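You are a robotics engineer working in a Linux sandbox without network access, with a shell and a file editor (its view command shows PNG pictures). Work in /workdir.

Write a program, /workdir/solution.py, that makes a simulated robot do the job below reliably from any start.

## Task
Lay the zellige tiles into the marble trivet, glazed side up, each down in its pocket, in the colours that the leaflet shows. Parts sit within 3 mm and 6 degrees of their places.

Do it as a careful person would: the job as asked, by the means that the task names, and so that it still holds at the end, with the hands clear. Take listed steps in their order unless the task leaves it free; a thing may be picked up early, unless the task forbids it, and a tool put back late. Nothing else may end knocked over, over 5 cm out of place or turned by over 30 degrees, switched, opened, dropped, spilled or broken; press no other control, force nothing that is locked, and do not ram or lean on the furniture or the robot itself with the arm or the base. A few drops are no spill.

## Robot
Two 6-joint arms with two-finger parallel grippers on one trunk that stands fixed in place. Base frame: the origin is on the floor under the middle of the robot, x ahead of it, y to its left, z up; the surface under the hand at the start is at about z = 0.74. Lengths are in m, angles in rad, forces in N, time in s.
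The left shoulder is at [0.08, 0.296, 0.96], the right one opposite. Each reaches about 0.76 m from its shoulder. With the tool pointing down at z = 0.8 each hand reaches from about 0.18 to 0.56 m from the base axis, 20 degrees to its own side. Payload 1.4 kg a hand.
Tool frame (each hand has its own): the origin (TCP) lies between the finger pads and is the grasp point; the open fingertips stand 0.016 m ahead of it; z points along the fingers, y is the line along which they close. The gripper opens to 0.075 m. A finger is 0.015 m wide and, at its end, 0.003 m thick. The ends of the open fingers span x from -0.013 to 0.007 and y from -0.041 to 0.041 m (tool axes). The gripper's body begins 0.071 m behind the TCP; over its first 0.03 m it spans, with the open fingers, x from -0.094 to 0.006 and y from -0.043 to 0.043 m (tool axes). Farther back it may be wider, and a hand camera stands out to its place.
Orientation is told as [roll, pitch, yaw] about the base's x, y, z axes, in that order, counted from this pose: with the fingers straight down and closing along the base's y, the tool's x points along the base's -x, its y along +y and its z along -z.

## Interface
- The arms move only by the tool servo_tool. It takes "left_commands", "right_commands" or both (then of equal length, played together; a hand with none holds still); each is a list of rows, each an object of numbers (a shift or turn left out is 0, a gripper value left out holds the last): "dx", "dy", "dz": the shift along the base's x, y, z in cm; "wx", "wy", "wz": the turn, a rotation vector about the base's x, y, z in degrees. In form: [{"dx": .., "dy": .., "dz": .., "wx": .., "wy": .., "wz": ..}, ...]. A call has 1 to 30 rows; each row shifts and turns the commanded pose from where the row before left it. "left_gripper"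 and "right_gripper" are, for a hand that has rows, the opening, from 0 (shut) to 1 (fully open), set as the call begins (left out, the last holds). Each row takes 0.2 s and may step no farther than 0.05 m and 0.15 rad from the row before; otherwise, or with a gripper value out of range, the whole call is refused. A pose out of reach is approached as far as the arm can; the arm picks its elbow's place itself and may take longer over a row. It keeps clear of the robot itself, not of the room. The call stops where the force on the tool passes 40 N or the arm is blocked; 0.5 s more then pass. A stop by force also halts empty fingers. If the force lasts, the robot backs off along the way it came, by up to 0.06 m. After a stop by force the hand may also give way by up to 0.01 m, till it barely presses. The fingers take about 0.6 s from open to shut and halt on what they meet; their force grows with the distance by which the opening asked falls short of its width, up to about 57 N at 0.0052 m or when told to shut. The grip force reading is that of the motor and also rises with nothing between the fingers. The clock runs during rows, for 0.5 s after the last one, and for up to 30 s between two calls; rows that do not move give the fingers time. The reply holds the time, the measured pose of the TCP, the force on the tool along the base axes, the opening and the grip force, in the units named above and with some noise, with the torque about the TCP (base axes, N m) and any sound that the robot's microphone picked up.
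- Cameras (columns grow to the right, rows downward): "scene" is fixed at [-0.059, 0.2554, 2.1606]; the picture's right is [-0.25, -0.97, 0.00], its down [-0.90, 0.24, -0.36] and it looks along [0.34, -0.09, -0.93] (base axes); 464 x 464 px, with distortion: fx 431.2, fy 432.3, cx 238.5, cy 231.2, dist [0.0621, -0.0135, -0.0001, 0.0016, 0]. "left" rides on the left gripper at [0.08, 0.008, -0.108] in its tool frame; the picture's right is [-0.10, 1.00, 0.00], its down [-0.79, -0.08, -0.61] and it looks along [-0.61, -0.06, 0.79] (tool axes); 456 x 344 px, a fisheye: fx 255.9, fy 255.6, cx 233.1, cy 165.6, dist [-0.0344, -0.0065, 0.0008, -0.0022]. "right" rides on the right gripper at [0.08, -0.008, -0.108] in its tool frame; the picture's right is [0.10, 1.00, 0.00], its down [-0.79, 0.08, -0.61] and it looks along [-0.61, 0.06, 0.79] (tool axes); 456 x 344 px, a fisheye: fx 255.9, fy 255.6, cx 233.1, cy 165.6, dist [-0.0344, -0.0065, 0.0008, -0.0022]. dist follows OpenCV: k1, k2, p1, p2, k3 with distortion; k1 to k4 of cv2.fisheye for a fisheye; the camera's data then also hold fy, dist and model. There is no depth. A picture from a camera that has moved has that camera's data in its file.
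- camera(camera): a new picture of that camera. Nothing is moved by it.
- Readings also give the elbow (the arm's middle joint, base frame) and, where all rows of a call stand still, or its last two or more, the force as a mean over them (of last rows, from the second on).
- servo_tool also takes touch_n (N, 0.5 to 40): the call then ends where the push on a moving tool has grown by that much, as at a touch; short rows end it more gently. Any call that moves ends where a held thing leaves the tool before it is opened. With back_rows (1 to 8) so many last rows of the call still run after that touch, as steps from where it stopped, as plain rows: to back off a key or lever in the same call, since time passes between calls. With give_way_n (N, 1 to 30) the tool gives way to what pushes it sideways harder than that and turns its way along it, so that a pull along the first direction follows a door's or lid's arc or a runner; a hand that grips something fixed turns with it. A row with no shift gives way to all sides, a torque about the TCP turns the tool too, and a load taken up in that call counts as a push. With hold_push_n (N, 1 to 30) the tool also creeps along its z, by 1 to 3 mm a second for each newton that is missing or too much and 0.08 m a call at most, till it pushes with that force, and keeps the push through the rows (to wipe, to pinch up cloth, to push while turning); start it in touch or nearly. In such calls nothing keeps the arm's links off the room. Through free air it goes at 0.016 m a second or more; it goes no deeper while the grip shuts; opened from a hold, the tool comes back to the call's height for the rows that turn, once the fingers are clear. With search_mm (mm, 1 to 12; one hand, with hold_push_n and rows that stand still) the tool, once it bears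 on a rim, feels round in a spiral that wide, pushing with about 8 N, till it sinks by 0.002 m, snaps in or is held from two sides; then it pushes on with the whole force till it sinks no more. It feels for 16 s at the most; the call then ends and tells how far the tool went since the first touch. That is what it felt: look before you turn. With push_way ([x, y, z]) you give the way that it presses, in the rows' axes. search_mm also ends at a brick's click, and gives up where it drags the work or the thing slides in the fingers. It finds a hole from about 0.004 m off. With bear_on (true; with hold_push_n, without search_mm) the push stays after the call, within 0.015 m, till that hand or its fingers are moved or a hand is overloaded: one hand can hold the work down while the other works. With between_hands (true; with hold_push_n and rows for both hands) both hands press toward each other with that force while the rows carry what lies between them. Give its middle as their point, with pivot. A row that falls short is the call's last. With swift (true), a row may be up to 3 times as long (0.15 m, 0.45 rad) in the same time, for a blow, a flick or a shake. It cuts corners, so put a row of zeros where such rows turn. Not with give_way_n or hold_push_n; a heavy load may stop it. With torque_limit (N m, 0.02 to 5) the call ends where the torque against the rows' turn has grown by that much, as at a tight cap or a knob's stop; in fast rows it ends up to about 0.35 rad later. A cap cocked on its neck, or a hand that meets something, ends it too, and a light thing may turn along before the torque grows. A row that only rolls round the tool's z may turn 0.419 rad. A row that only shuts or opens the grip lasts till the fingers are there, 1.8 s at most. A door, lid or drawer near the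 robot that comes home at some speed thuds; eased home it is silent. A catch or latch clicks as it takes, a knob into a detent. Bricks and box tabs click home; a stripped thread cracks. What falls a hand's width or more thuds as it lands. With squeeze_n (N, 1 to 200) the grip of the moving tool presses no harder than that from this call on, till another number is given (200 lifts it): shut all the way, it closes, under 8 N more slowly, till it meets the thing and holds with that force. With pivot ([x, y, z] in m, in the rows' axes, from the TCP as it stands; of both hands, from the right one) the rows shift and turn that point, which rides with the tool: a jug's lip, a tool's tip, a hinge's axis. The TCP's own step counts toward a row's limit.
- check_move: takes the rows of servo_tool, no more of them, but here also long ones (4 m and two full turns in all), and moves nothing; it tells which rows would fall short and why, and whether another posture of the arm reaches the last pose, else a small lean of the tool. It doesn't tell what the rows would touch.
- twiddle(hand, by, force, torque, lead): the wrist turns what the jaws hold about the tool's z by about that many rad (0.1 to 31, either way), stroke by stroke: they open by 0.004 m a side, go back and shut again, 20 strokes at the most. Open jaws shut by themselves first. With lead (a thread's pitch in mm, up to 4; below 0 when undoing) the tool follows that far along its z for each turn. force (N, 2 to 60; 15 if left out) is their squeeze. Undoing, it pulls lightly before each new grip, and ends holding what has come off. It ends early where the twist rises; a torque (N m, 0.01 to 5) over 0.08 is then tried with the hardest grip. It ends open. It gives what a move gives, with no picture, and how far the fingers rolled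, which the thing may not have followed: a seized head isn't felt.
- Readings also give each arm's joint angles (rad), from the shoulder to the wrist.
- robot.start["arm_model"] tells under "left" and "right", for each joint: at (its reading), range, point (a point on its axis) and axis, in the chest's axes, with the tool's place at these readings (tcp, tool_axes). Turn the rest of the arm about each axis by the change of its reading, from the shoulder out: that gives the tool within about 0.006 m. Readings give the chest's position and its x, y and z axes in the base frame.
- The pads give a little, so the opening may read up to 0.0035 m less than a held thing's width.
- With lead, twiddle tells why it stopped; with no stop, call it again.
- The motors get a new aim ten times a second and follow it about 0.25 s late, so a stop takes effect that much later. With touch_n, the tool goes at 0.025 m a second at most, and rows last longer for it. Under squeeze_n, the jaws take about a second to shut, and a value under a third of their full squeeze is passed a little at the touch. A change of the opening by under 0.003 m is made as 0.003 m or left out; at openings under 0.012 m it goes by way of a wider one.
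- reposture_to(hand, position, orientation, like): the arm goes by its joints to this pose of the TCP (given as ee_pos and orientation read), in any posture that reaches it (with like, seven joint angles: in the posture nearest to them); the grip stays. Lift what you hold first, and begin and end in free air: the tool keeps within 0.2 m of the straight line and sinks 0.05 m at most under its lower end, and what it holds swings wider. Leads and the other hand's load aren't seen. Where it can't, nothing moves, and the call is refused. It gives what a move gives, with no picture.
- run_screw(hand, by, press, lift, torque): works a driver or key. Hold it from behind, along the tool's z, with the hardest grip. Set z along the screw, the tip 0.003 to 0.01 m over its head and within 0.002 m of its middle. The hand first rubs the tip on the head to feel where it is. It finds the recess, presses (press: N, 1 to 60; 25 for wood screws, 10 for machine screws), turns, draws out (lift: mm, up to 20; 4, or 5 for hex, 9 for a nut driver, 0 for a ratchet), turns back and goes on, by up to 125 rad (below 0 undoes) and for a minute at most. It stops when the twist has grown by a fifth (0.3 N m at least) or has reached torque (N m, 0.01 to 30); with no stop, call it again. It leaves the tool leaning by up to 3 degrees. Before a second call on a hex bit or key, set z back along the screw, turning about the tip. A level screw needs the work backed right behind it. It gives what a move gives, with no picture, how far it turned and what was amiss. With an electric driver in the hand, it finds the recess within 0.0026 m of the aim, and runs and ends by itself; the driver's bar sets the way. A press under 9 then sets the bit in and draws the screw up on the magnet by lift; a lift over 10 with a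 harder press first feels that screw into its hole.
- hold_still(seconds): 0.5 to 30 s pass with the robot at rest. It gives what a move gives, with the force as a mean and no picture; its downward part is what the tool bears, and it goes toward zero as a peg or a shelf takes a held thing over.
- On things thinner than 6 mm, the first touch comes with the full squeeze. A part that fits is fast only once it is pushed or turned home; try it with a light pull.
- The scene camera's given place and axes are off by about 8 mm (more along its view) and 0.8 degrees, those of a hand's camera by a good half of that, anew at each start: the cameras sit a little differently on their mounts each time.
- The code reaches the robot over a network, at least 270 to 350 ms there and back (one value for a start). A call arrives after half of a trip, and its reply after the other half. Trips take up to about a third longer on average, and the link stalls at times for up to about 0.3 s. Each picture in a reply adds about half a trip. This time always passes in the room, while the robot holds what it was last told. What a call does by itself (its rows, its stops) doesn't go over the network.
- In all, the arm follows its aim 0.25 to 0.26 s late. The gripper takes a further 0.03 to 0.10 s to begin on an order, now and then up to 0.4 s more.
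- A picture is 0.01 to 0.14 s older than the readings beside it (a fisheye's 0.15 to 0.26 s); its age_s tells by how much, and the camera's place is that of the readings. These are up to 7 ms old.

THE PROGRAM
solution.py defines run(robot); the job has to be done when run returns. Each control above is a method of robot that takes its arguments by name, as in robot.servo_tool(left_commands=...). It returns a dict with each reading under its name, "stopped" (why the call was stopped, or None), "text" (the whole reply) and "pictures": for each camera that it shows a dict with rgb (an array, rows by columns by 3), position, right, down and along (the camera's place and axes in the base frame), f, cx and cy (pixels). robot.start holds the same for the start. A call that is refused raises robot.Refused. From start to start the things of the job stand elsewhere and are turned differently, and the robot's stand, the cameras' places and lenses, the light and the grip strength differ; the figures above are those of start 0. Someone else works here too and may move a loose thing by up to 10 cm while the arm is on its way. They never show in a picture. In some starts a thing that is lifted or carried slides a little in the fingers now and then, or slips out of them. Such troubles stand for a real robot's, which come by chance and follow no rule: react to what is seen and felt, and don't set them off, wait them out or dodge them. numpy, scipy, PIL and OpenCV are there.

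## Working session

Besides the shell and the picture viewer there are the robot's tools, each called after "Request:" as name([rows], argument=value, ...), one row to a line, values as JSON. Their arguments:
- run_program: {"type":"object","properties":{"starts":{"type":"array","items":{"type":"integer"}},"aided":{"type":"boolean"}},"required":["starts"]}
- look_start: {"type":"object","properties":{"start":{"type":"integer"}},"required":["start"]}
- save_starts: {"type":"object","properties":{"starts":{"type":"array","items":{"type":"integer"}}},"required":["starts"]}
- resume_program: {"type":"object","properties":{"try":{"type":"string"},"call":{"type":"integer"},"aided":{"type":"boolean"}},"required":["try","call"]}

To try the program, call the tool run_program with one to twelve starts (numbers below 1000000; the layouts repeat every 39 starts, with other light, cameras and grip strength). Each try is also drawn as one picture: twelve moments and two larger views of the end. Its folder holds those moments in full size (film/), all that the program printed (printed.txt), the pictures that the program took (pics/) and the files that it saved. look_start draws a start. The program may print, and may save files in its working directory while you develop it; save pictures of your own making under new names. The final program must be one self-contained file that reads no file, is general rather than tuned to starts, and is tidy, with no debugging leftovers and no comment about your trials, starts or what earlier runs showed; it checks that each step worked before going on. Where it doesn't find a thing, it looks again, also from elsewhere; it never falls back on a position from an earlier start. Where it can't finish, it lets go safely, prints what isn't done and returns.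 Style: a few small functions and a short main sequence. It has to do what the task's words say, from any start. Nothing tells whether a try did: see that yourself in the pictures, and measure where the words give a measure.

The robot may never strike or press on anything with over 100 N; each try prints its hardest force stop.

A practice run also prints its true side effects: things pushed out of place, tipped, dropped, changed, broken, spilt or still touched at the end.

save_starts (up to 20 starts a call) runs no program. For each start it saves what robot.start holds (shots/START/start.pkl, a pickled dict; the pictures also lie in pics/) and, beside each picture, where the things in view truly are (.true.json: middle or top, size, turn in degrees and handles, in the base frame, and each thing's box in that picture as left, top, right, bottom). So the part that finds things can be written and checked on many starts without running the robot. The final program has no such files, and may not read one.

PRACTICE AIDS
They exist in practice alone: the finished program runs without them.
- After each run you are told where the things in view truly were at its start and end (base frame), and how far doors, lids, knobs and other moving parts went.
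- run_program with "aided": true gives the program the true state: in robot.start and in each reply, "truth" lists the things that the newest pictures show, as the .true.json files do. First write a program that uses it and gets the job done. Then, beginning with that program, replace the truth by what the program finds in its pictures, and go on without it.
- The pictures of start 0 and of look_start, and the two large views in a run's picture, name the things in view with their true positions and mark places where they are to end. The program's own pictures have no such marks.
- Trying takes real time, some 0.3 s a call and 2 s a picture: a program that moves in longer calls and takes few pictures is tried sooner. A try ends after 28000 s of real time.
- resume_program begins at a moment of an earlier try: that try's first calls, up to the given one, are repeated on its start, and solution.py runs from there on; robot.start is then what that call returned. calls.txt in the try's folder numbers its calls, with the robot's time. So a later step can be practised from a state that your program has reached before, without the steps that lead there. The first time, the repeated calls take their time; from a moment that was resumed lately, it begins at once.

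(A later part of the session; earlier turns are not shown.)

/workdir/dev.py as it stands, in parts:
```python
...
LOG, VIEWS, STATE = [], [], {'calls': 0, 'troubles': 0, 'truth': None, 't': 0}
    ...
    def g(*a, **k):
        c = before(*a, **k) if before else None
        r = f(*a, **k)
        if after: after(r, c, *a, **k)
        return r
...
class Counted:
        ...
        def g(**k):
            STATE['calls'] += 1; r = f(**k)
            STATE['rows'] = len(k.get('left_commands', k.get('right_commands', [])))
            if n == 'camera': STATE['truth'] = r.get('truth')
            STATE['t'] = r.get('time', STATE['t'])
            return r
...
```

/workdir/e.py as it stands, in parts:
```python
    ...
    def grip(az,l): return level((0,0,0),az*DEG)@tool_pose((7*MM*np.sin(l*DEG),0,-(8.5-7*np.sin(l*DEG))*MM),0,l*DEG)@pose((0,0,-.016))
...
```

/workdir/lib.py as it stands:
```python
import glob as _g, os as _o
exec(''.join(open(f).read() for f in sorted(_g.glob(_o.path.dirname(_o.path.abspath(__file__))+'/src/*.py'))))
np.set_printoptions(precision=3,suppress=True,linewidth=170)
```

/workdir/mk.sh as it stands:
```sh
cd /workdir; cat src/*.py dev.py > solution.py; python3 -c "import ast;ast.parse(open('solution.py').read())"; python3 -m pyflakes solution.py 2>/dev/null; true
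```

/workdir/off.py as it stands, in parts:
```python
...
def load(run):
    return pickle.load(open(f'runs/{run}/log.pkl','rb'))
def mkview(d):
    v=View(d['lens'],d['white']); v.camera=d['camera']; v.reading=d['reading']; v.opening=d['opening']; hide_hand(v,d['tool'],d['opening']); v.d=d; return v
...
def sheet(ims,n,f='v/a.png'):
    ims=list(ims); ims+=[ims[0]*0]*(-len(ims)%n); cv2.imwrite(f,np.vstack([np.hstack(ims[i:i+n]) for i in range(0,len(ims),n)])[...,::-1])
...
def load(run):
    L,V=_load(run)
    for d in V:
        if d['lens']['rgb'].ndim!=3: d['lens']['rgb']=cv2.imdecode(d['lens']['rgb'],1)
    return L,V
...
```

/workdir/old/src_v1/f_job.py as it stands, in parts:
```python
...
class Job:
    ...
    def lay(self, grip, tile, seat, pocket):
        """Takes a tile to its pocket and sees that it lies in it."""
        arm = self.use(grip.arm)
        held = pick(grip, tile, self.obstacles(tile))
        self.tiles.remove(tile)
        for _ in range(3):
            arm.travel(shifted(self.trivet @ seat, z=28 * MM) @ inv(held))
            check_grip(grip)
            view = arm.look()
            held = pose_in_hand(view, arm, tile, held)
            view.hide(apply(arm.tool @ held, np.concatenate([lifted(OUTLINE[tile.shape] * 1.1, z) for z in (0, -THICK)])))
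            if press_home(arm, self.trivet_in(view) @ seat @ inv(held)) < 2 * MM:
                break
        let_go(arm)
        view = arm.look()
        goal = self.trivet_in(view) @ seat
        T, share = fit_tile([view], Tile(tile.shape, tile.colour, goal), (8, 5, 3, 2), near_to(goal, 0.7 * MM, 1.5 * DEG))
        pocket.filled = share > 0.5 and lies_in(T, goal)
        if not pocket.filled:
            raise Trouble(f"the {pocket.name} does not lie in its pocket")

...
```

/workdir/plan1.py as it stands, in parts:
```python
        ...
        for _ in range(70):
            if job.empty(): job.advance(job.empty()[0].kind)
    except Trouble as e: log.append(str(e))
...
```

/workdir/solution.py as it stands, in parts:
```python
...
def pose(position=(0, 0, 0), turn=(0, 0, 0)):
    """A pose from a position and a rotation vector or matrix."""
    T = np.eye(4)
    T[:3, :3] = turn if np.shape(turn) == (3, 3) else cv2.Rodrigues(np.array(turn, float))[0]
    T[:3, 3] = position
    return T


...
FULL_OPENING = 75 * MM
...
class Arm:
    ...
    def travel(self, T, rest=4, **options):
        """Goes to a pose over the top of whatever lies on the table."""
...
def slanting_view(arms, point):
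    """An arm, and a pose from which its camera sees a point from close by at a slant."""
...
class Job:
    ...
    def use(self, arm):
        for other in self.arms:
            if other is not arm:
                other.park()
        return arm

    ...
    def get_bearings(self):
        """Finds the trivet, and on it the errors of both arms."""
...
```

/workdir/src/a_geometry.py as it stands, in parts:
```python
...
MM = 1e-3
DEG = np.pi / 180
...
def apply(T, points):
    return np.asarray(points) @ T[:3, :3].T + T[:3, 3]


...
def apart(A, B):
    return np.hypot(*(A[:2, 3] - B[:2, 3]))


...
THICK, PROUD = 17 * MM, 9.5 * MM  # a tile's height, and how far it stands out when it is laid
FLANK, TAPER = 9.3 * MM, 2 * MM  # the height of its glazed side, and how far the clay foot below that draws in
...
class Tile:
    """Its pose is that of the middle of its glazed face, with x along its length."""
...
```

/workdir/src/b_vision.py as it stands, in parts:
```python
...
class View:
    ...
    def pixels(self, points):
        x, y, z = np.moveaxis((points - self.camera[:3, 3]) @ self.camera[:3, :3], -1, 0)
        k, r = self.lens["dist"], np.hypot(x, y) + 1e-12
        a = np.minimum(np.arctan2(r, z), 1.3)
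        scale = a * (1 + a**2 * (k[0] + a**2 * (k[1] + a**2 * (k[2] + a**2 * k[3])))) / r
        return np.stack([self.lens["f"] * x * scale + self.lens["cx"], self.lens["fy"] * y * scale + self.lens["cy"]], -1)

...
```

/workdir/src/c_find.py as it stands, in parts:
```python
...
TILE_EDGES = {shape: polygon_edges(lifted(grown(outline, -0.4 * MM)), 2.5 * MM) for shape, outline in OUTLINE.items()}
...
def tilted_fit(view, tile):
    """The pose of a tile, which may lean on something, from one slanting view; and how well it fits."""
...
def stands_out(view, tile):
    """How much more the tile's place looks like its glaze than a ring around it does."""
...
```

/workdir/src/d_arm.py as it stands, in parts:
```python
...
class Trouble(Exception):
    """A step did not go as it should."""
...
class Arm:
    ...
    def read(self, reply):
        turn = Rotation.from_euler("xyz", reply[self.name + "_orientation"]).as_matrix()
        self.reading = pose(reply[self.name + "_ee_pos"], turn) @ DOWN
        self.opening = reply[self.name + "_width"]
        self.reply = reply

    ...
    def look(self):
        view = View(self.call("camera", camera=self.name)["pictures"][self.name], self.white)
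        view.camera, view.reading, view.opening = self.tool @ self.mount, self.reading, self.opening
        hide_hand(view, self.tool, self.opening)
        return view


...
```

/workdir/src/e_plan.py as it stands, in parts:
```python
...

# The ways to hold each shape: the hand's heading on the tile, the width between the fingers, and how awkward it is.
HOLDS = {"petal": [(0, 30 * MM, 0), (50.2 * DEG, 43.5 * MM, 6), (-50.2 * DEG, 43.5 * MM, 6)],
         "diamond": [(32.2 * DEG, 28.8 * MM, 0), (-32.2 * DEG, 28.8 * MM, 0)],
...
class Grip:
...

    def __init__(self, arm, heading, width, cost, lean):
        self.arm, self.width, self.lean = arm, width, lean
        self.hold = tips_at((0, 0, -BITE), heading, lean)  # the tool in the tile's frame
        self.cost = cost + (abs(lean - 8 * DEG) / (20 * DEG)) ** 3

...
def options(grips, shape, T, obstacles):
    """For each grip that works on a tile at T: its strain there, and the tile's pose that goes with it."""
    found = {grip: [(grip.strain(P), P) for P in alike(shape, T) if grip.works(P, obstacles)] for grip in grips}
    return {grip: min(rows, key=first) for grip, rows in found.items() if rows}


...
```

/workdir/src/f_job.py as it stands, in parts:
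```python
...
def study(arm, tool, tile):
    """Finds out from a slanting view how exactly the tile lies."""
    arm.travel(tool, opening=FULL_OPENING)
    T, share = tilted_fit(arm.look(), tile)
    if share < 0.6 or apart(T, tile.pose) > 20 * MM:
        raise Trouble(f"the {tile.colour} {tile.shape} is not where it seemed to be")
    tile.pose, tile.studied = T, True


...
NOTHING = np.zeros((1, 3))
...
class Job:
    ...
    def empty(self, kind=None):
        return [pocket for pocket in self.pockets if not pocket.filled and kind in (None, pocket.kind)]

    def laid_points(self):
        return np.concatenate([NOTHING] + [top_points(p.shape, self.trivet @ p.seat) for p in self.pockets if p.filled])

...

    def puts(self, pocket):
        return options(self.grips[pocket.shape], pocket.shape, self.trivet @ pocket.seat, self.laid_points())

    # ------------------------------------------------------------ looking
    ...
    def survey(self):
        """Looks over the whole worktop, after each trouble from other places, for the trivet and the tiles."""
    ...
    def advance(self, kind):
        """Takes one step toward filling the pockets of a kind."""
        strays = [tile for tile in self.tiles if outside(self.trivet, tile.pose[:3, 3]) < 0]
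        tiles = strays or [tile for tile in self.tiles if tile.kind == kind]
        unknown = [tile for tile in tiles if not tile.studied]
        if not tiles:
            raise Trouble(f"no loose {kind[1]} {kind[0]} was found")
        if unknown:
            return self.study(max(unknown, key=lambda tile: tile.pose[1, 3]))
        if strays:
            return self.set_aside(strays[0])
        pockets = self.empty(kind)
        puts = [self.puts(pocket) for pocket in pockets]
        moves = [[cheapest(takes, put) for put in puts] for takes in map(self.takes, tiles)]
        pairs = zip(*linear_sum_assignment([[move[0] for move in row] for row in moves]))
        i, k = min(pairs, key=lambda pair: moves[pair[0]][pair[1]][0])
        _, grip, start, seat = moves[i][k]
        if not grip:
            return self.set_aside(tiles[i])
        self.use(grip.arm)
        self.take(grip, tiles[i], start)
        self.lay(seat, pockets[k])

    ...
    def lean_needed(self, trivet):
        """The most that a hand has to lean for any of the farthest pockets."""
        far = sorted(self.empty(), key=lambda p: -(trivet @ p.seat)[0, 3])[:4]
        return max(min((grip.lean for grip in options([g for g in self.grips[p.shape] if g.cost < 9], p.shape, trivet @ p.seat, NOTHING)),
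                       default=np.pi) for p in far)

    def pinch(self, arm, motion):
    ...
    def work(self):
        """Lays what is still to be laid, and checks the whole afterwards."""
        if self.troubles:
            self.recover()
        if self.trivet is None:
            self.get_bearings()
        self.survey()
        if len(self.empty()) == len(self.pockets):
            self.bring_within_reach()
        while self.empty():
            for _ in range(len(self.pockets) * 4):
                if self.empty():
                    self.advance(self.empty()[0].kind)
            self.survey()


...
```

```bash
cd /workdir && python3 - <<'E'
p='src/f_job.py'; s=open(p).read()
s=s.replace('''    def puts(self, pocket):
        return options(self.grips[pocket.shape], pocket.shape, self.trivet @ pocket.seat, self.laid_points())
''','''    def puts(self, pocket, trivet=None):
        seat = (self.trivet if trivet is None else trivet) @ pocket.seat
        return options([grip for grip in self.grips[pocket.shape] if grip.firm], pocket.shape, seat, self.laid_points())
''')
s=s.replace('''        return max(min((grip.lean for grip in options([g for g in self.grips[p.shape] if g.cost < 9], p.shape, trivet @ p.seat, NOTHING)),
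                       default=np.pi) for p in far)
''','''        return max(min((grip.lean for grip in self.puts(pocket, trivet)), default=np.pi) for pocket in far)
''')
s=s.replace('''        pockets = self.empty(kind)
        puts =''','''        pockets = [pocket for pocket in self.to_do() if pocket.kind == kind]
        puts =''')
s=s.replace('''    def laid_points(self):''','''    def to_do(self):
        return [pocket for pocket in self.empty() if self.puts(pocket)]

    def laid_points(self):''')
s=s.replace('''        while self.empty():
            for _ in range(len(self.pockets) * 4):
                if self.empty():
                    self.advance(self.empty()[0].kind)
            self.survey()
''','''        for _ in range(120):
            if not self.to_do():
                self.survey()
            if not self.to_do():
                break
            self.advance(self.to_do()[0].kind)
''')
s=s.replace('''    T, share = tilted_fit(arm.look(), tile)
    if share < 0.6 or apart(T, tile.pose) > 20 * MM:
        raise Trouble(f"the {tile.colour} {tile.shape} is not where it seemed to be")
    tile.pose, tile.studied = T, True
''','''    view = arm.look()
    T, share = tilted_fit(view, tile)
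    if share < 0.6 or apart(T, tile.pose) > 20 * MM or stands_out(view, Tile(*tile.kind, T)) < 0.3:
        raise Trouble(f"the {tile.colour} {tile.shape} is not where it seemed to be")
    tile.pose, tile.studied = T, True
''')
open(p,'w').write(s)
p='src/e_plan.py'; s=open(p).read()
s=s.replace("and how awkward it is.","and whether that is firm.").replace("(0, 30 * MM, 0), (50.2 * DEG, 43.5 * MM, 6), (-50.2 * DEG, 43.5 * MM, 6)","(0, 30 * MM, True), (50.2 * DEG, 43.5 * MM, False), (-50.2 * DEG, 43.5 * MM, False)").replace(" * MM, 0)"," * MM, True)")
s=s.replace("heading, width, cost, lean):","heading, width, firm, lean):").replace("self.arm, self.width, self.lean = arm, width, lean","self.arm, self.width, self.firm, self.lean = arm, width, firm, lean").replace("self.cost = cost + ","self.cost = 8 * (not firm) + ")
open(p,'w').write(s)
E
grep -n "True" src/e_plan.py; sed -i 's/if job.empty(): job.advance(job.empty()\[0\].kind)/if job.to_do(): job.advance(job.to_do()[0].kind)/' plan1.py; python3 plan1.py; sh mk.sh
```

```text
6:HOLDS = {"petal": [(0, 30 * MM, True), (50.2 * DEG, 43.5 * MM, False), (-50.2 * DEG, 43.5 * MM, False)],
7:         "diamond": [(32.2 * DEG, 28.8 * MM, True), (-32.2 * DEG, 28.8 * MM, True)],
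8:         "large star": [(22.5 * DEG, 49.5 * MM, True)], "small star": [(22.5 * DEG, 37 * MM, True)]}
016_start28 19 4s 8s l27 r10 l10 r20 l40 l10 r10 r20 l34 l10 l20 r10 r27 l10 r10 r20 l34 r10 r34 0
017_start0 19 4s 10s l10 l20 l10 r20 r10>(0.23,0.00) l20 l10 r27 l34 r10>(0.23,0.00) l10 l10 r20 l27 r27 l10 l10 r20 r10>(0.27,0.00) l27 l20 r20 0
017_start11 19 4s 8s l20 l10 r10 l27 r34 r10 r10 l10 l27 r10 l10 r20 l34 l10 r10 l20 r34 r10 r10>(0.31,0.00) l10 0
017_start14 19 4s 9s l34>(0.27,0.00) l20 l10 r10 l27 r34 r10 l10 r10 l27 r10 l10 r20 l34 l10 r10 l20 r34 r10 r10>(0.31,0.00) l10 0
017_start21 19 4s 24s SLIDE22 l20 l10 r27 l34 l20s>(0.31,-0.16) l34 l10 l27 r20s>(0.27,0.00) l34 r20s>(0.27,0.00) l34 l10 r20 l34 l40 l10 r20 l27 r10>(0.23,0.00) l40 r10 r10>(0.27,-0.08) r10>(0.27,-0.08) r10>(0.27,-0.08) r10>(0.27,-0.08) r10>(0.27,-0.08) r10>(0.27,-0.08) r10>(0.27,-0.08) r10>(0.27,-0.08) r10>(0.27,-0.08) r10>(0.27,-0.08) r10>(0.27,-0.08) r10>(0.27,-0.08) r10>(0.27,-0.08) r10>(0.27,-0.08) r10>(0.27,-0.08) r10>(0.27,-0.08) r10>(0.27,-0.08) r10>(0.27,-0.08) r10>(0.27,-0.08) r10>(0.27,-0.08) r10>(0.27,-0.08) r10>(0.27,-0.08) r10>(0.27,-0.08) r10>(0.27,-0.08) r10>(0.27,-0.08) r10>(0.27,-0.08) r10>(0.27,-0.08) r10>(0.27,-0.08) r10>(0.27,-0.08) 1
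017_start30 19 4s 9s l27 r20 r10 l20 l34 l20 l20s>(0.31,0.08) r10 r20s>(0.31,0.08) r10 r27s>(0.31,0.08) r20 l10 r10 l20 r20 l10 r10 r27 l34 r10 r34 0
017_start31 19 5s 7s l27 r10 l20 r27 l40 r10 l20 r27 l34 l10 r10 l20 r34 l10 r10 r27 l40 r10 r27 0
017_start37 18 5s 6s l20 r10 l10 l27 r34 r10 l10 r20 l27 r10 l10 r20 no loose yellow diamond was found 7
017_start38 19 4s 10s l10 l10 l20 r20 r10>(0.23,0.00) l20 l10 r27 l34 r10>(0.23,0.00) l10 l10 r20 l27 r27 l10 l10 r20 r10>(0.27,0.00) l27 l20 r20 0
```

Request:
run_program(starts=[3], aided=true)

```text
start 3: the program ran to its end; ended at 624 s after 226 calls; force stops 0; side effects: none; picture: runs/018_start3/film.png
truly, at the start (base frame, m): marble trivet middle [0.51, 0.03, 0.75], turned -78.0 degrees; large star tile middle [0.468, 0.383, 0.756], turned 166.0 degrees; petal tile middle [0.399, 0.517, 0.756], turned 133.0 degrees; diamond tile middle [0.366, 0.425, 0.756], turned 31.0 degrees; petal tile middle [0.533, 0.5, 0.756], turned -90.0 degrees; diamond tile middle [0.533, -0.34, 0.756], turned -87.0 degrees; petal tile middle [0.278, 0.362, 0.748], turned 70.0 degrees; diamond tile middle [0.465, -0.24, 0.756], turned -87.0 degrees; petal tile middle [0.533, 0.3, 0.756], turned -93.0 degrees; diamond tile middle [0.479, 0.476, 0.756], turned -85.0 degrees; petal tile middle [0.465, -0.34, 0.756], turned -93.0 degrees; diamond tile middle [0.444, -0.463, 0.756], turned -176.0 degrees; petal tile middle [0.533, -0.24, 0.756], turned -90.0 degrees; diamond tile middle [0.428, 0.282, 0.756], turned -28.0 degrees; petal tile middle [0.295, -0.275, 0.748], turned 114.0 degrees; diamond tile middle [0.533, 0.4, 0.756], turned -87.0 degrees
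truly, at the end (base frame, m): marble trivet middle [0.51, 0.03, 0.75], turned -78.0 degrees; large star tile middle [0.468, 0.383, 0.756], turned 166.0 degrees; petal tile middle [0.399, 0.517, 0.756], turned 133.0 degrees; diamond tile middle [0.366, 0.425, 0.756], turned 31.0 degrees; petal tile middle [0.533, 0.5, 0.756], turned -90.0 degrees; diamond tile middle [0.533, -0.34, 0.756], turned -87.0 degrees; petal tile middle [0.278, 0.362, 0.748], turned 70.0 degrees; diamond tile middle [0.465, -0.24, 0.756], turned -87.0 degrees; petal tile middle [0.533, 0.3, 0.756], turned -93.0 degrees; diamond tile middle [0.479, 0.476, 0.756], turned -85.0 degrees; petal tile middle [0.465, -0.34, 0.756], turned -93.0 degrees; diamond tile middle [0.444, -0.463, 0.756], turned -176.0 degrees; petal tile middle [0.533, -0.24, 0.756], turned -90.0 degrees; diamond tile middle [0.428, 0.282, 0.756], turned -28.0 degrees; petal tile middle [0.295, -0.275, 0.748], turned 114.0 degrees; diamond tile middle [0.533, 0.4, 0.756], turned -87.0 degrees
Looking again: the red large star is not where it seemed to be
Looking again: the red large star is not where it seemed to be
Looking again: the red large star is not where it seemed to be
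Looking again: the red large star is not where it seemed to be
Looking again: no loose red large star was found
n _ti
    if STATE['troubles'] > MAX_TROUBLES: raise RuntimeError('too many troubles')
                                         ^^^^^^^^^^^^^^^^^^^^^^^^^^^^^^^^^^^^^^^
RuntimeError: too many troubles
```

```bash
cd /workdir && grep -v "^       " runs/018_start3/trace.txt | head -50; sed -n 1,30p runs/018_start3/trace.txt | grep "^       "
```

```text
bearings [506.6  23.4 760. ] y101 t0 [array([-1.2,  0.6,  0.6, -1.2,  1.4, -2.3, -2. , -0. ,  2. ,  0.2, -0.9]), array([-1.2,  0.6,  1.1,  1.5,  0.7,  0.7,  2. ,  0. , -1.6,  0.1, -0.9])]
    trivet 0.89 [ 1.6 -0.3 -1.4  0.  -0.7  0.1]
    trivet 1.00 [ 0.7  0.8  0.3  0.  -0.   0. ]
    trivet 0.99 [-0.2 -0.5  0.1  0.   0.  -0.1]
    trivet 1.00 [-1.8  0.7 -0.7 -0.   0.   0.1]
    trivet 0.97 [-3.4  0.  -0.5  0.1  0.1 -0.1]
survey: loose 19 laid 0 trivet [508.2  23.2 760. ] y101 t0 call 68 v13
  study v25 red large star 0.73 [475.8 375.6 762.3] y33 t6  err[ 8.6 -7.  -2.1] tilt 6/0
!! TROUBLE the red large star is not where it seemed to be call 71
    trivet 0.77 [ 0.   0.6 -0.3 -0.  -0.5 -0.2]
    trivet 0.99 [ 0.   0.2 -0.  -0.  -0.  -0. ]
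    trivet 1.00 [ 0.5  0.1  0.5 -0.  -0.   0. ]
    trivet 0.98 [-3.1 -0.7 -0.6  0.   0.  -0.1]
    trivet 1.00 [-2.8 -1.5 -0.4 -0.   0.   0.1]
survey: loose 19 laid 0 trivet [508.2  23.8 760. ] y101 t0 call 100 v26
  study v38 red large star 0.70 [476.5 376.3 762.1] y33 t5  err[ 9.2 -6.4 -2.3] tilt 5/0
!! TROUBLE the red large star is not where it seemed to be call 103
    trivet 0.85 [-1.2 -0.8 -1.1 -0.  -0.4  0.1]
    trivet 0.99 [-0.9  0.7 -0.5 -0.   0.   0.1]
    trivet 1.00 [ 1.5  0.1  0.7 -0.  -0.   0. ]
    trivet 0.99 [-0.2 -0.3 -0.5 -0.   0.  -0. ]
    trivet 0.98 [-3.5  1.1 -0.6  0.   0.1 -0.1]
survey: loose 19 laid 0 trivet [507.   22.9 760. ] y101 t0 call 132 v39
  study v51 red large star 0.67 [475.  376.5 764.4] y30 t0  err[ 7.  -6.5 -0.1] tilt 0/0
!! TROUBLE the red large star is not where it seemed to be call 135
    trivet 0.86 [ 0.9 -0.2 -0.2  0.  -0.7 -0.1]
    trivet 1.00 [ 0.4  0.1  0.9 -0.  -0.   0.1]
    trivet 0.99 [ 0.1 -0.   0.5  0.  -0.  -0. ]
    trivet 0.99 [-1.9  0.5 -0.7 -0.   0.   0.2]
    trivet 0.98 [-4.9  2.1 -0.5  0.   0.   0. ]
survey: loose 19 laid 0 trivet [507.9  22.7 760. ] y101 t0 call 164 v52
  study v64 red large star 0.68 [475.9 375.8 762.5] y33 t6  err[ 8.7 -6.8 -1.9] tilt 6/0
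!! TROUBLE the red large star is not where it seemed to be call 167
    trivet 0.73 [ 0.4  1.3  0.6  0.  -0.4  0.2]
    trivet 0.99 [ 0.2  0.2  1.1  0.  -0.  -0.1]
    trivet 1.00 [ 0.3 -0.4  0.4  0.  -0.  -0. ]
    trivet 0.98 [-3.3 -0.7 -0.8  0.   0.  -0.1]
    trivet 0.99 [-2.8 -1.5 -0.4 -0.   0.   0. ]
survey: loose 18 laid 0 trivet [508.3  24.  760. ] y101 t0 call 196 v65
!! TROUBLE no loose red large star was found call 196
    trivet 0.83 [-1.8 -0.3 -0.6 -0.  -0.3  0. ]
    trivet 0.99 [-0.4  0.4 -0.3 -0.   0.   0.1]
    trivet 1.00 [ 2.  -0.1  0.8  0.  -0.   0. ]
    trivet 0.99 [-0.2 -0.2 -0.2 -0.   0.  -0. ]
    trivet 0.98 [-2.3 -0.3 -0.5  0.1  0.1 -0.1]
survey: loose 18 laid 0 trivet [506.5  23.7 760. ] y101 t0 call 226 v77
!! TROUBLE no loose red large star was found call 226
Traceback (most recent call last):
  File "solution.py", line 1249, in run
    try: _run(Counted(robot))
```

```bash
cd /workdir && cat >> off.py <<'E'
def outline_pts(shape,T):
    e=TILE_EDGES[shape]; return apply(T,e[:,0]),apply(T,e[:,0]-(0,0,FLANK)),apply(T,e[:,0]-TAPER*e[:,2]-(0,0,THICK))
def crop(v,shape,Ts,size=130,k=2,gain=1):
    c=v.pixels(apply(Ts[0],(0,0,-.006))); img=np.float32(v.lens['rgb'])*gain
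    M=np.array([[k,0,k*(size/2-c[0])],[0,k,k*(size/2-c[1])]]); im=cv2.warpAffine(np.clip(img,0,255).astype(np.uint8),M,(size*k,size*k),flags=cv2.INTER_CUBIC)
    for T,col in zip(Ts,[(255,255,255),(255,0,255),(0,255,255)]):
        for p in (v.pixels(outline_pts(shape,T)[0])-c+size/2)*k: cv2.circle(im,(int(round(p[0])),int(round(p[1]))),0,col,-1)
    return im
E
python3 - <<'E'
from off import *
L,V=load('018_start3')
l=[l for l in L if l['kind']=='study'][0]; v=mkview(V[l['view']])
t=Tile(l['shape'],l['colour'],l['T']); print(stands_out(v,t))
a=v.lens['rgb'].copy(); a[v.free==0]=a[v.free==0]//2+np.uint8([0,0,100])
sheet([cv2.resize(a,(688*456//344,688))[:, 112:800],crop(v,l['shape'],[l['T'],l['guess']],172,4)],2)
E
```

```text
0.13478434085845947
```

View /workdir/v/a.png

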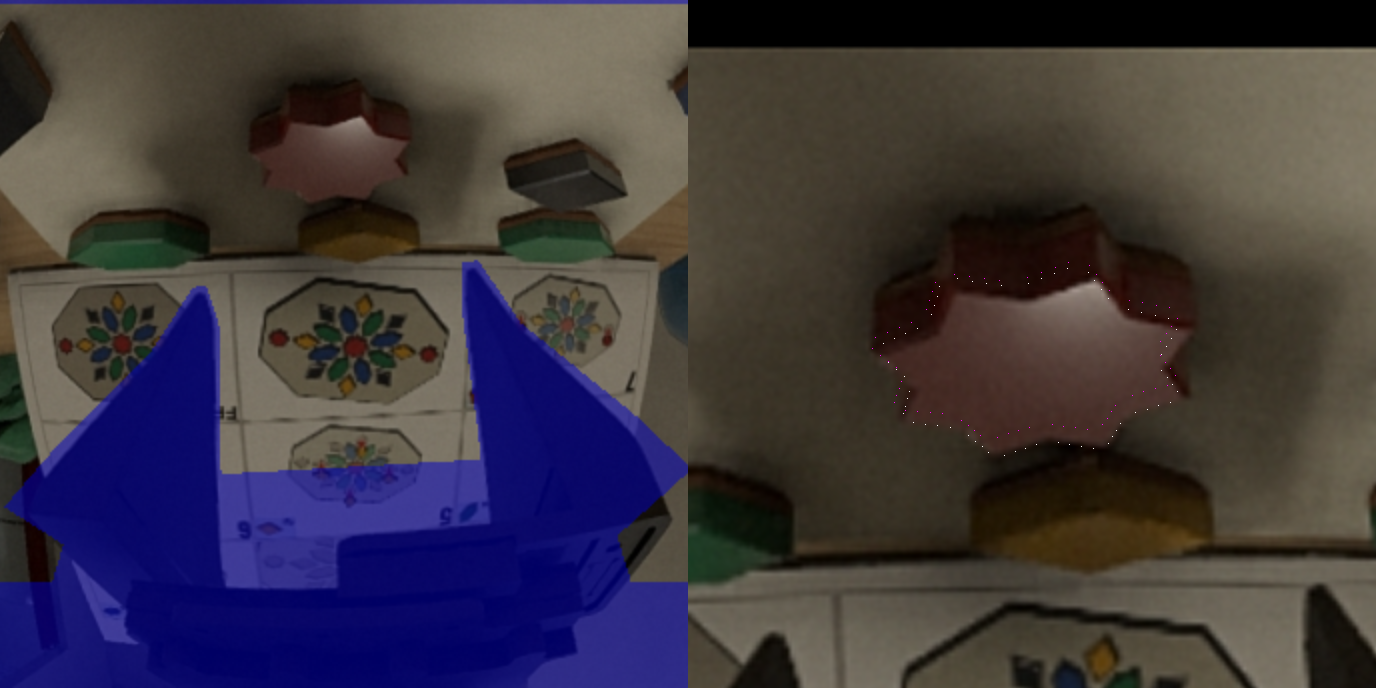

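```bash
cd /workdir && cat > collect2.py <<'E'

def _collect(robot):
    job = Job(robot); job.get_bearings(); job.survey()
    for tile in sorted(job.tiles, key=lambda t: -t.pose[1, 3]):
        try:
            arm, tool = slanting_view(job.arms, tile.pose[:3, 3])
            job.use(arm).travel(tool, opening=FULL_OPENING)
            tilted_fit(arm.look(), tile)
            takes = {g: o for g, o in job.takes(tile).items() if g.arm is arm and g.firm}
            if takes and (tile.pose[0, 3] < 0.43 or len(VIEWS) % 3 == 0):
                g = min(takes, key=lambda g: g.cost + takes[g][0])
                arm.travel(takes[g][1] @ pose((0, 0, 35 * MM)) @ g.hold, opening=g.width + 12 * MM)
                LOG.append(dict(kind='pre', view=arm.look().index, shape=tile.shape, colour=tile.colour, guess=tile.pose))
        except Trouble:
            pass
_run = _collect
E
cat src/*.py dev.py collect2.py > solution.py
```

```text
(no output)
```

Request:
run_program(starts=[11,14,28,31,21,25,37,10], aided=true)

```text
start 11: the program ran to its end; ended at 370 s after 135 calls; force stops 0; side effects: none; picture: runs/019_start11/film.png
truly, at the start (base frame, m): marble trivet middle [0.51, 0.03, 0.75], turned -78.0 degrees; large star tile middle [0.465, 0.4, 0.756], turned -93.0 degrees; petal tile middle [0.363, 0.492, 0.756], turned -180.0 degrees; diamond tile middle [0.348, 0.386, 0.752], turned -131.0 degrees; petal tile middle [0.533, 0.5, 0.756], turned -90.0 degrees; diamond tile middle [0.533, -0.34, 0.756], turned -87.0 degrees; petal tile middle [0.299, 0.306, 0.748], turned -152.0 degrees; diamond tile middle [0.465, -0.24, 0.756], turned -87.0 degrees; petal tile middle [0.533, 0.3, 0.756], turned -93.0 degrees; diamond tile middle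 [0.439, 0.493, 0.756], turned 75.0 degrees; petal tile middle [0.457, -0.32, 0.756], turned -59.0 degrees; diamond tile middle [0.468, -0.472, 0.756], turned 131.0 degrees; petal tile middle [0.533, -0.24, 0.756], turned -90.0 degrees; diamond tile middle [0.446, 0.282, 0.756], turned 25.0 degrees; petal tile middle [0.317, -0.248, 0.748], turned -51.0 degrees; diamond tile middle [0.533, 0.4, 0.756], turned -87.0 degrees
truly, at the end (base frame, m): marble trivet middle [0.51, 0.03, 0.75], turned -78.0 degrees; large star tile middle [0.465, 0.4, 0.756], turned -93.0 degrees; petal tile middle [0.363, 0.492, 0.756], turned -180.0 degrees; diamond tile middle [0.348, 0.386, 0.752], turned -131.0 degrees; petal tile middle [0.533, 0.5, 0.756], turned -90.0 degrees; diamond tile middle [0.533, -0.34, 0.756], turned -87.0 degrees; petal tile middle [0.299, 0.306, 0.748], turned -152.0 degrees; diamond tile middle [0.465, -0.24, 0.756], turned -87.0 degrees; petal tile middle [0.533, 0.3, 0.756], turned -93.0 degrees; diamond tile middle [0.439, 0.493, 0.756], turned 75.0 degrees; petal tile middle [0.457, -0.32, 0.756], turned -59.0 degrees; diamond tile middle [0.468, -0.472, 0.756], turned 131.0 degrees; petal tile middle [0.533, -0.24, 0.756], turned -90.0 degrees; diamond tile middle [0.446, 0.282, 0.756], turned 25.0 degrees; petal tile middle [0.317, -0.248, 0.748], turned -51.0 degrees; diamond tile middle [0.533, 0.4, 0.756], turned -87.0 degrees

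start 14: the program ran to its end; ended at 405 s after 146 calls; force stops 0; side effects: none; picture: runs/019_start14/film.png
truly, at the start (base frame, m): marble trivet middle [0.51, 0.03, 0.75], turned -78.0 degrees; large star tile middle [0.309, 0.409, 0.748], turned 4.0 degrees; petal tile middle [0.397, 0.5, 0.756], turned -93.0 degrees; diamond tile middle [0.467, 0.377, 0.756], turned -86.0 degrees; petal tile middle [0.533, 0.5, 0.756], turned -90.0 degrees; diamond tile middle [0.533, -0.34, 0.756], turned -87.0 degrees; petal tile middle [0.284, 0.283, 0.748], turned 10.0 degrees; diamond tile middle [0.465, -0.24, 0.756], turned -87.0 degrees; petal tile middle [0.533, 0.3, 0.756], turned -93.0 degrees; diamond tile middle [0.465, 0.5, 0.756], turned -87.0 degrees; petal tile middle [0.465, -0.34, 0.756], turned -93.0 degrees; diamond tile middle [0.465, -0.44, 0.756], turned -90.0 degrees; petal tile middle [0.533, -0.24, 0.756], turned -90.0 degrees; diamond tile middle [0.465, 0.3, 0.756], turned -90.0 degrees; petal tile middle [0.36, -0.309, 0.755], turned -56.0 degrees; diamond tile middle [0.52, 0.393, 0.756], turned 79.0 degrees
truly, at the end (base frame, m): marble trivet middle [0.51, 0.03, 0.75], turned -78.0 degrees; large star tile middle [0.309, 0.409, 0.748], turned 4.0 degrees; petal tile middle [0.397, 0.5, 0.756], turned -93.0 degrees; diamond tile middle [0.467, 0.377, 0.756], turned -86.0 degrees; petal tile middle [0.533, 0.5, 0.756], turned -90.0 degrees; diamond tile middle [0.533, -0.34, 0.756], turned -87.0 degrees; petal tile middle [0.284, 0.283, 0.748], turned 10.0 degrees; diamond tile middle [0.465, -0.24, 0.756], turned -87.0 degrees; petal tile middle [0.533, 0.3, 0.756], turned -93.0 degrees; diamond tile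 middle [0.465, 0.5, 0.756], turned -87.0 degrees; petal tile middle [0.465, -0.34, 0.756], turned -93.0 degrees; diamond tile middle [0.465, -0.44, 0.756], turned -90.0 degrees; petal tile middle [0.533, -0.24, 0.756], turned -90.0 degrees; petal tile middle [0.36, -0.309, 0.755], turned -56.0 degrees; diamond tile middle [0.52, 0.393, 0.756], turned 79.0 degrees; petal tile middle [0.533, -0.44, 0.756], turned -93.0 degrees

start 28: the program ran to its end; ended at 406 s after 144 calls; force stops 0; side effects: none; picture: runs/019_start28/film.png
truly, at the start (base frame, m): marble trivet middle [0.478, -0.075, 0.75], turned 4.0 degrees; large star tile middle [0.465, 0.3, 0.756], turned -93.0 degrees; petal tile middle [0.36, 0.364, 0.754], turned -90.0 degrees; diamond tile middle [0.3, 0.249, 0.748], turned -97.0 degrees; petal tile middle [0.533, 0.4, 0.756], turned -90.0 degrees; diamond tile middle [0.533, -0.44, 0.756], turned -87.0 degrees; petal tile middle [0.397, 0.2, 0.756], turned -87.0 degrees; diamond tile middle [0.48, -0.335, 0.756], turned 105.0 degrees; petal tile middle [0.533, 0.2, 0.756], turned -93.0 degrees; diamond tile middle [0.441, 0.395, 0.756], turned -177.0 degrees; petal tile middle [0.465, -0.44, 0.756], turned -93.0 degrees; diamond tile middle [0.456, -0.57, 0.756], turned 107.0 degrees; petal tile middle [0.533, -0.34, 0.756], turned -90.0 degrees; diamond tile middle [0.465, 0.2, 0.756], turned -90.0 degrees; petal tile middle [0.299, -0.375, 0.748], turned -3.0 degrees; diamond tile middle [0.486, 0.11, 0.748], turned -176.0 degrees
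truly, at the end (base frame, m): marble trivet middle [0.478, -0.075, 0.75], turned 4.0 degrees; large star tile middle [0.465, 0.3, 0.756], turned -93.0 degrees; petal tile middle [0.36, 0.364, 0.754], turned -90.0 degrees; diamond tile middle [0.3, 0.249, 0.748], turned -97.0 degrees; petal tile middle [0.533, 0.4, 0.756], turned -90.0 degrees; diamond tile middle [0.533, -0.44, 0.756], turned -87.0 degrees; petal tile middle [0.397, 0.2, 0.756], turned -87.0 degrees; diamond tile middle [0.48, -0.335, 0.756], turned 105.0 degrees; petal tile middle [0.533, 0.2, 0.756], turned -93.0 degrees; diamond tile middle [0.413, 0.346, 0.756], turned -175.0 degrees; petal tile middle [0.465, -0.44, 0.756], turned -93.0 degrees; diamond tile middle [0.456, -0.57, 0.756], turned 107.0 degrees; petal tile middle [0.533, -0.34, 0.756], turned -90.0 degrees; diamond tile middle [0.465, 0.2, 0.756], turned -90.0 degrees; petal tile middle [0.299, -0.375, 0.748], turned -3.0 degrees; diamond tile middle [0.486, 0.11, 0.748], turned -176.0 degrees

start 31: the program ran to its end; ended at 432 s after 150 calls; force stops 0; side effects: none; picture: runs/019_start31/film.png
truly, at the start (base frame, m): marble trivet middle [0.51, -0.07, 0.75], turned -78.0 degrees; large star tile middle [0.318, 0.202, 0.748], turned -6.0 degrees; petal tile middle [0.381, 0.391, 0.756], turned -101.0 degrees; diamond tile middle [0.358, 0.303, 0.754], turned 88.0 degrees; petal tile middle [0.533, 0.4, 0.756], turned -90.0 degrees; diamond tile middle [0.533, -0.44, 0.756], turned -87.0 degrees; petal tile middle [0.428, 0.278, 0.756], turned 140.0 degrees; diamond tile middle [0.465, -0.34, 0.756], turned -87.0 degrees; petal tile middle [0.533, 0.2, 0.756], turned -93.0 degrees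; diamond tile middle [0.465, 0.4, 0.756], turned -87.0 degrees; petal tile middle [0.465, -0.44, 0.756], turned -93.0 degrees; diamond tile middle [0.466, -0.573, 0.756], turned -71.0 degrees; petal tile middle [0.533, -0.34, 0.756], turned -90.0 degrees; diamond tile middle [0.406, 0.186, 0.756], turned -20.0 degrees; petal tile middle [0.383, -0.425, 0.756], turned 180.0 degrees; diamond tile middle [0.533, 0.3, 0.756], turned -87.0 degrees
truly, at the end (base frame, m): marble trivet middle [0.51, -0.07, 0.75], turned -78.0 degrees; large star tile middle [0.318, 0.202, 0.748], turned -6.0 degrees; petal tile middle [0.381, 0.391, 0.756], turned -101.0 degrees; diamond tile middle [0.358, 0.303, 0.754], turned 88.0 degrees; petal tile middle [0.533, 0.4, 0.756], turned -90.0 degrees; diamond tile middle [0.533, -0.44, 0.756], turned -87.0 degrees; petal tile middle [0.428, 0.278, 0.756], turned 140.0 degrees; diamond tile middle [0.465, -0.34, 0.756], turned -87.0 degrees; petal tile middle [0.533, 0.2, 0.756], turned -93.0 degrees; diamond tile middle [0.465, 0.4, 0.756], turned -87.0 degrees; petal tile middle [0.465, -0.44, 0.756], turned -93.0 degrees; diamond tile middle [0.466, -0.573, 0.756], turned -71.0 degrees; petal tile middle [0.533, -0.34, 0.756], turned -90.0 degrees; diamond tile middle [0.406, 0.186, 0.756], turned -20.0 degrees; petal tile middle [0.383, -0.425, 0.756], turned 180.0 degrees; petal tile middle [0.533, -0.54, 0.756], turned -93.0 degrees

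start 21: the program ran to its end; ended at 348 s after 128 calls; force stops 0; side effects: none; picture: runs/019_start21/film.png
truly, at the start (base frame, m): marble trivet middle [0.601, 0.114, 0.75], turned -5.0 degrees; large star tile middle [0.291, 0.472, 0.748], turned -28.0 degrees; petal tile middle [0.579, 0.489, 0.756], turned -77.0 degrees; diamond tile middle [0.433, 0.503, 0.756], turned -93.0 degrees; petal tile middle [0.438, 0.605, 0.756], turned -33.0 degrees; diamond tile middle [0.577, -0.227, 0.756], turned 43.0 degrees; petal tile middle [0.402, 0.412, 0.754], turned 11.0 degrees; diamond tile middle [0.515, -0.14, 0.756], turned -87.0 degrees; petal tile middle [0.583, 0.4, 0.756], turned -93.0 degrees; diamond tile middle [0.543, 0.576, 0.756], turned -75.0 degrees; petal tile middle [0.515, -0.24, 0.756], turned -93.0 degrees; diamond tile middle [0.515, -0.34, 0.756], turned -90.0 degrees; petal tile middle [0.583, -0.14, 0.756], turned -90.0 degrees; diamond tile middle [0.519, 0.473, 0.756], turned -83.0 degrees; petal tile middle [0.357, -0.144, 0.748], turned -45.0 degrees; diamond tile middle [0.518, 0.338, 0.754], turned 140.0 degrees
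truly, at the end (base frame, m): marble trivet middle [0.601, 0.114, 0.75], turned -5.0 degrees; large star tile middle [0.291, 0.472, 0.748], turned -28.0 degrees; petal tile middle [0.579, 0.489, 0.756], turned -77.0 degrees; diamond tile middle [0.433, 0.503, 0.756], turned -93.0 degrees; petal tile middle [0.438, 0.605, 0.756], turned -33.0 degrees; diamond tile middle [0.577, -0.227, 0.756], turned 43.0 degrees; petal tile middle [0.402, 0.412, 0.754], turned 11.0 degrees; diamond tile middle [0.515, -0.14, 0.756], turned -87.0 degrees; petal tile middle [0.583, 0.4, 0.756], turned -93.0 degrees; diamond tile middle [0.543, 0.576, 0.756], turned -75.0 degrees; petal tile middle [0.515, -0.24, 0.756], turned -93.0 degrees; diamond tile middle [0.515, -0.34, 0.756], turned -90.0 degrees; petal tile middle [0.583, -0.14, 0.756], turned -90.0 degrees; diamond tile middle [0.501, 0.547, 0.756], turned -83.0 degrees; petal tile middle [0.357, -0.144, 0.748], turned -45.0 degrees; diamond tile middle [0.518, 0.338, 0.754], turned 140.0 degrees

start 25: the program ran to its end; ended at 418 s after 147 calls; force stops 0; side effects: none; picture: runs/019_start25/film.png
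truly, at the start (base frame, m): marble trivet middle [0.403, 0.034, 0.75], turned 178.0 degrees; large star tile middle [0.241, 0.369, 0.748], turned 147.0 degrees; petal tile middle [0.358, 0.491, 0.755], turned -57.0 degrees; diamond tile middle [0.327, 0.304, 0.748], turned -170.0 degrees; petal tile middle [0.533, 0.5, 0.756], turned -90.0 degrees; diamond tile middle [0.533, -0.34, 0.756], turned -87.0 degrees; petal tile middle [0.397, 0.3, 0.756], turned -87.0 degrees; diamond tile middle [0.465, -0.24, 0.756], turned -87.0 degrees; petal tile middle [0.533, 0.3, 0.756], turned -93.0 degrees; diamond tile middle [0.465, 0.5, 0.756], turned -87.0 degrees; petal tile middle [0.465, -0.34, 0.756], turned -93.0 degrees; diamond tile middle [0.465, -0.44, 0.756], turned -90.0 degrees; petal tile middle [0.533, -0.24, 0.756], turned -90.0 degrees; diamond tile middle [0.465, 0.3, 0.756], turned -90.0 degrees; petal tile middle [0.347, -0.273, 0.753], turned 154.0 degrees; diamond tile middle [0.533, 0.4, 0.756], turned -87.0 degrees
truly, at the end (base frame, m): marble trivet middle [0.403, 0.034, 0.75], turned 178.0 degrees; large star tile middle [0.241, 0.369, 0.748], turned 147.0 degrees; petal tile middle [0.358, 0.491, 0.755], turned -57.0 degrees; diamond tile middle [0.327, 0.304, 0.748], turned -170.0 degrees; petal tile middle [0.533, 0.5, 0.756], turned -90.0 degrees; diamond tile middle [0.533, -0.34, 0.756], turned -87.0 degrees; petal tile middle [0.397, 0.3, 0.756], turned -87.0 degrees; diamond tile middle [0.465, -0.24, 0.756], turned -87.0 degrees; petal tile middle [0.533, 0.3, 0.756], turned -93.0 degrees; diamond tile middle [0.465, 0.5, 0.756], turned -87.0 degrees; petal tile middle [0.465, -0.34, 0.756], turned -93.0 degrees; diamond tile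 middle [0.465, -0.44, 0.756], turned -90.0 degrees; petal tile middle [0.533, -0.24, 0.756], turned -90.0 degrees; diamond tile middle [0.465, 0.3, 0.756], turned -90.0 degrees; petal tile middle [0.347, -0.273, 0.753], turned 154.0 degrees; diamond tile middle [0.533, 0.4, 0.756], turned -87.0 degrees

start 37: the program ran to its end; ended at 399 s after 146 calls; force stops 0; side effects: none; picture: runs/019_start37/film.png
truly, at the start (base frame, m): marble trivet middle [0.51, 0.03, 0.75], turned -78.0 degrees; large star tile middle [0.465, 0.4, 0.756], turned -93.0 degrees; petal tile middle [0.376, 0.496, 0.756], turned 15.0 degrees; diamond tile middle [0.346, 0.281, 0.754], turned -83.0 degrees; petal tile middle [0.533, 0.5, 0.756], turned -90.0 degrees; diamond tile middle [0.533, -0.34, 0.756], turned -87.0 degrees; petal tile middle [0.265, 0.319, 0.748], turned -85.0 degrees; diamond tile middle [0.465, -0.24, 0.756], turned -87.0 degrees; petal tile middle [0.533, 0.3, 0.756], turned -93.0 degrees; diamond tile middle [0.465, 0.5, 0.756], turned -87.0 degrees; petal tile middle [0.465, -0.34, 0.756], turned -93.0 degrees; diamond tile middle [0.465, -0.44, 0.756], turned -90.0 degrees; petal tile middle [0.533, -0.24, 0.756], turned -90.0 degrees; diamond tile middle [0.457, 0.309, 0.756], turned 84.0 degrees; petal tile middle [0.304, -0.243, 0.748], turned -169.0 degrees; diamond tile middle [0.533, 0.4, 0.756], turned -87.0 degrees
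truly, at the end (base frame, m): marble trivet middle [0.51, 0.03, 0.75], turned -78.0 degrees; large star tile middle [0.465, 0.4, 0.756], turned -93.0 degrees; petal tile middle [0.376, 0.496, 0.756], turned 15.0 degrees; diamond tile middle [0.346, 0.281, 0.754], turned -83.0 degrees; petal tile middle [0.533, 0.5, 0.756], turned -90.0 degrees; diamond tile middle [0.533, -0.34, 0.756], turned -87.0 degrees; petal tile middle [0.265, 0.319, 0.748], turned -85.0 degrees; diamond tile middle [0.465, -0.24, 0.756], turned -87.0 degrees; petal tile middle [0.533, 0.3, 0.756], turned -93.0 degrees; diamond tile middle [0.465, 0.5, 0.756], turned -87.0 degrees; petal tile middle [0.465, -0.34, 0.756], turned -93.0 degrees; diamond tile middle [0.465, -0.44, 0.756], turned -90.0 degrees; petal tile middle [0.533, -0.24, 0.756], turned -90.0 degrees; diamond tile middle [0.457, 0.309, 0.756], turned 84.0 degrees; petal tile middle [0.304, -0.243, 0.748], turned -169.0 degrees; diamond tile middle [0.533, 0.4, 0.756], turned -87.0 degrees

start 10: the program ran to its end; ended at 352 s after 128 calls; force stops 0; side effects: none; picture: runs/019_start10/film.png
truly, at the start (base frame, m): marble trivet middle [0.56, -0.02, 0.75], turned -78.0 degrees; large star tile middle [0.515, 0.35, 0.756], turned -93.0 degrees; petal tile middle [0.426, 0.46, 0.756], turned 152.0 degrees; diamond tile middle [0.393, 0.346, 0.753], turned 1.0 degrees; petal tile middle [0.583, 0.45, 0.756], turned -90.0 degrees; diamond tile middle [0.583, -0.39, 0.756], turned -87.0 degrees; petal tile middle [0.385, 0.264, 0.752], turned 178.0 degrees; diamond tile middle [0.515, -0.29, 0.756], turned -87.0 degrees; petal tile middle [0.583, 0.25, 0.756], turned -93.0 degrees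; diamond tile middle [0.515, 0.45, 0.756], turned -87.0 degrees; petal tile middle [0.515, -0.39, 0.756], turned -93.0 degrees; diamond tile middle [0.512, -0.47, 0.756], turned 158.0 degrees; petal tile middle [0.583, -0.29, 0.756], turned -90.0 degrees; diamond tile middle [0.515, 0.25, 0.756], turned -90.0 degrees; petal tile middle [0.343, -0.354, 0.748], turned 15.0 degrees; diamond tile middle [0.583, 0.35, 0.756], turned -87.0 degrees
truly, at the end (base frame, m): marble trivet middle [0.56, -0.02, 0.75], turned -78.0 degrees; large star tile middle [0.515, 0.35, 0.756], turned -93.0 degrees; petal tile middle [0.426, 0.46, 0.756], turned 152.0 degrees; diamond tile middle [0.393, 0.346, 0.753], turned 1.0 degrees; petal tile middle [0.583, 0.45, 0.756], turned -90.0 degrees; diamond tile middle [0.583, -0.39, 0.756], turned -87.0 degrees; petal tile middle [0.385, 0.264, 0.752], turned 178.0 degrees; diamond tile middle [0.515, -0.29, 0.756], turned -87.0 degrees; petal tile middle [0.583, 0.25, 0.756], turned -93.0 degrees; diamond tile middle [0.515, 0.45, 0.756], turned -87.0 degrees; petal tile middle [0.515, -0.39, 0.756], turned -93.0 degrees; diamond tile middle [0.512, -0.47, 0.756], turned 158.0 degrees; petal tile middle [0.583, -0.29, 0.756], turned -90.0 degrees; diamond tile middle [0.515, 0.25, 0.756], turned -90.0 degrees; petal tile middle [0.343, -0.354, 0.748], turned 15.0 degrees; diamond tile middle [0.583, 0.35, 0.756], turned -87.0 degrees
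```

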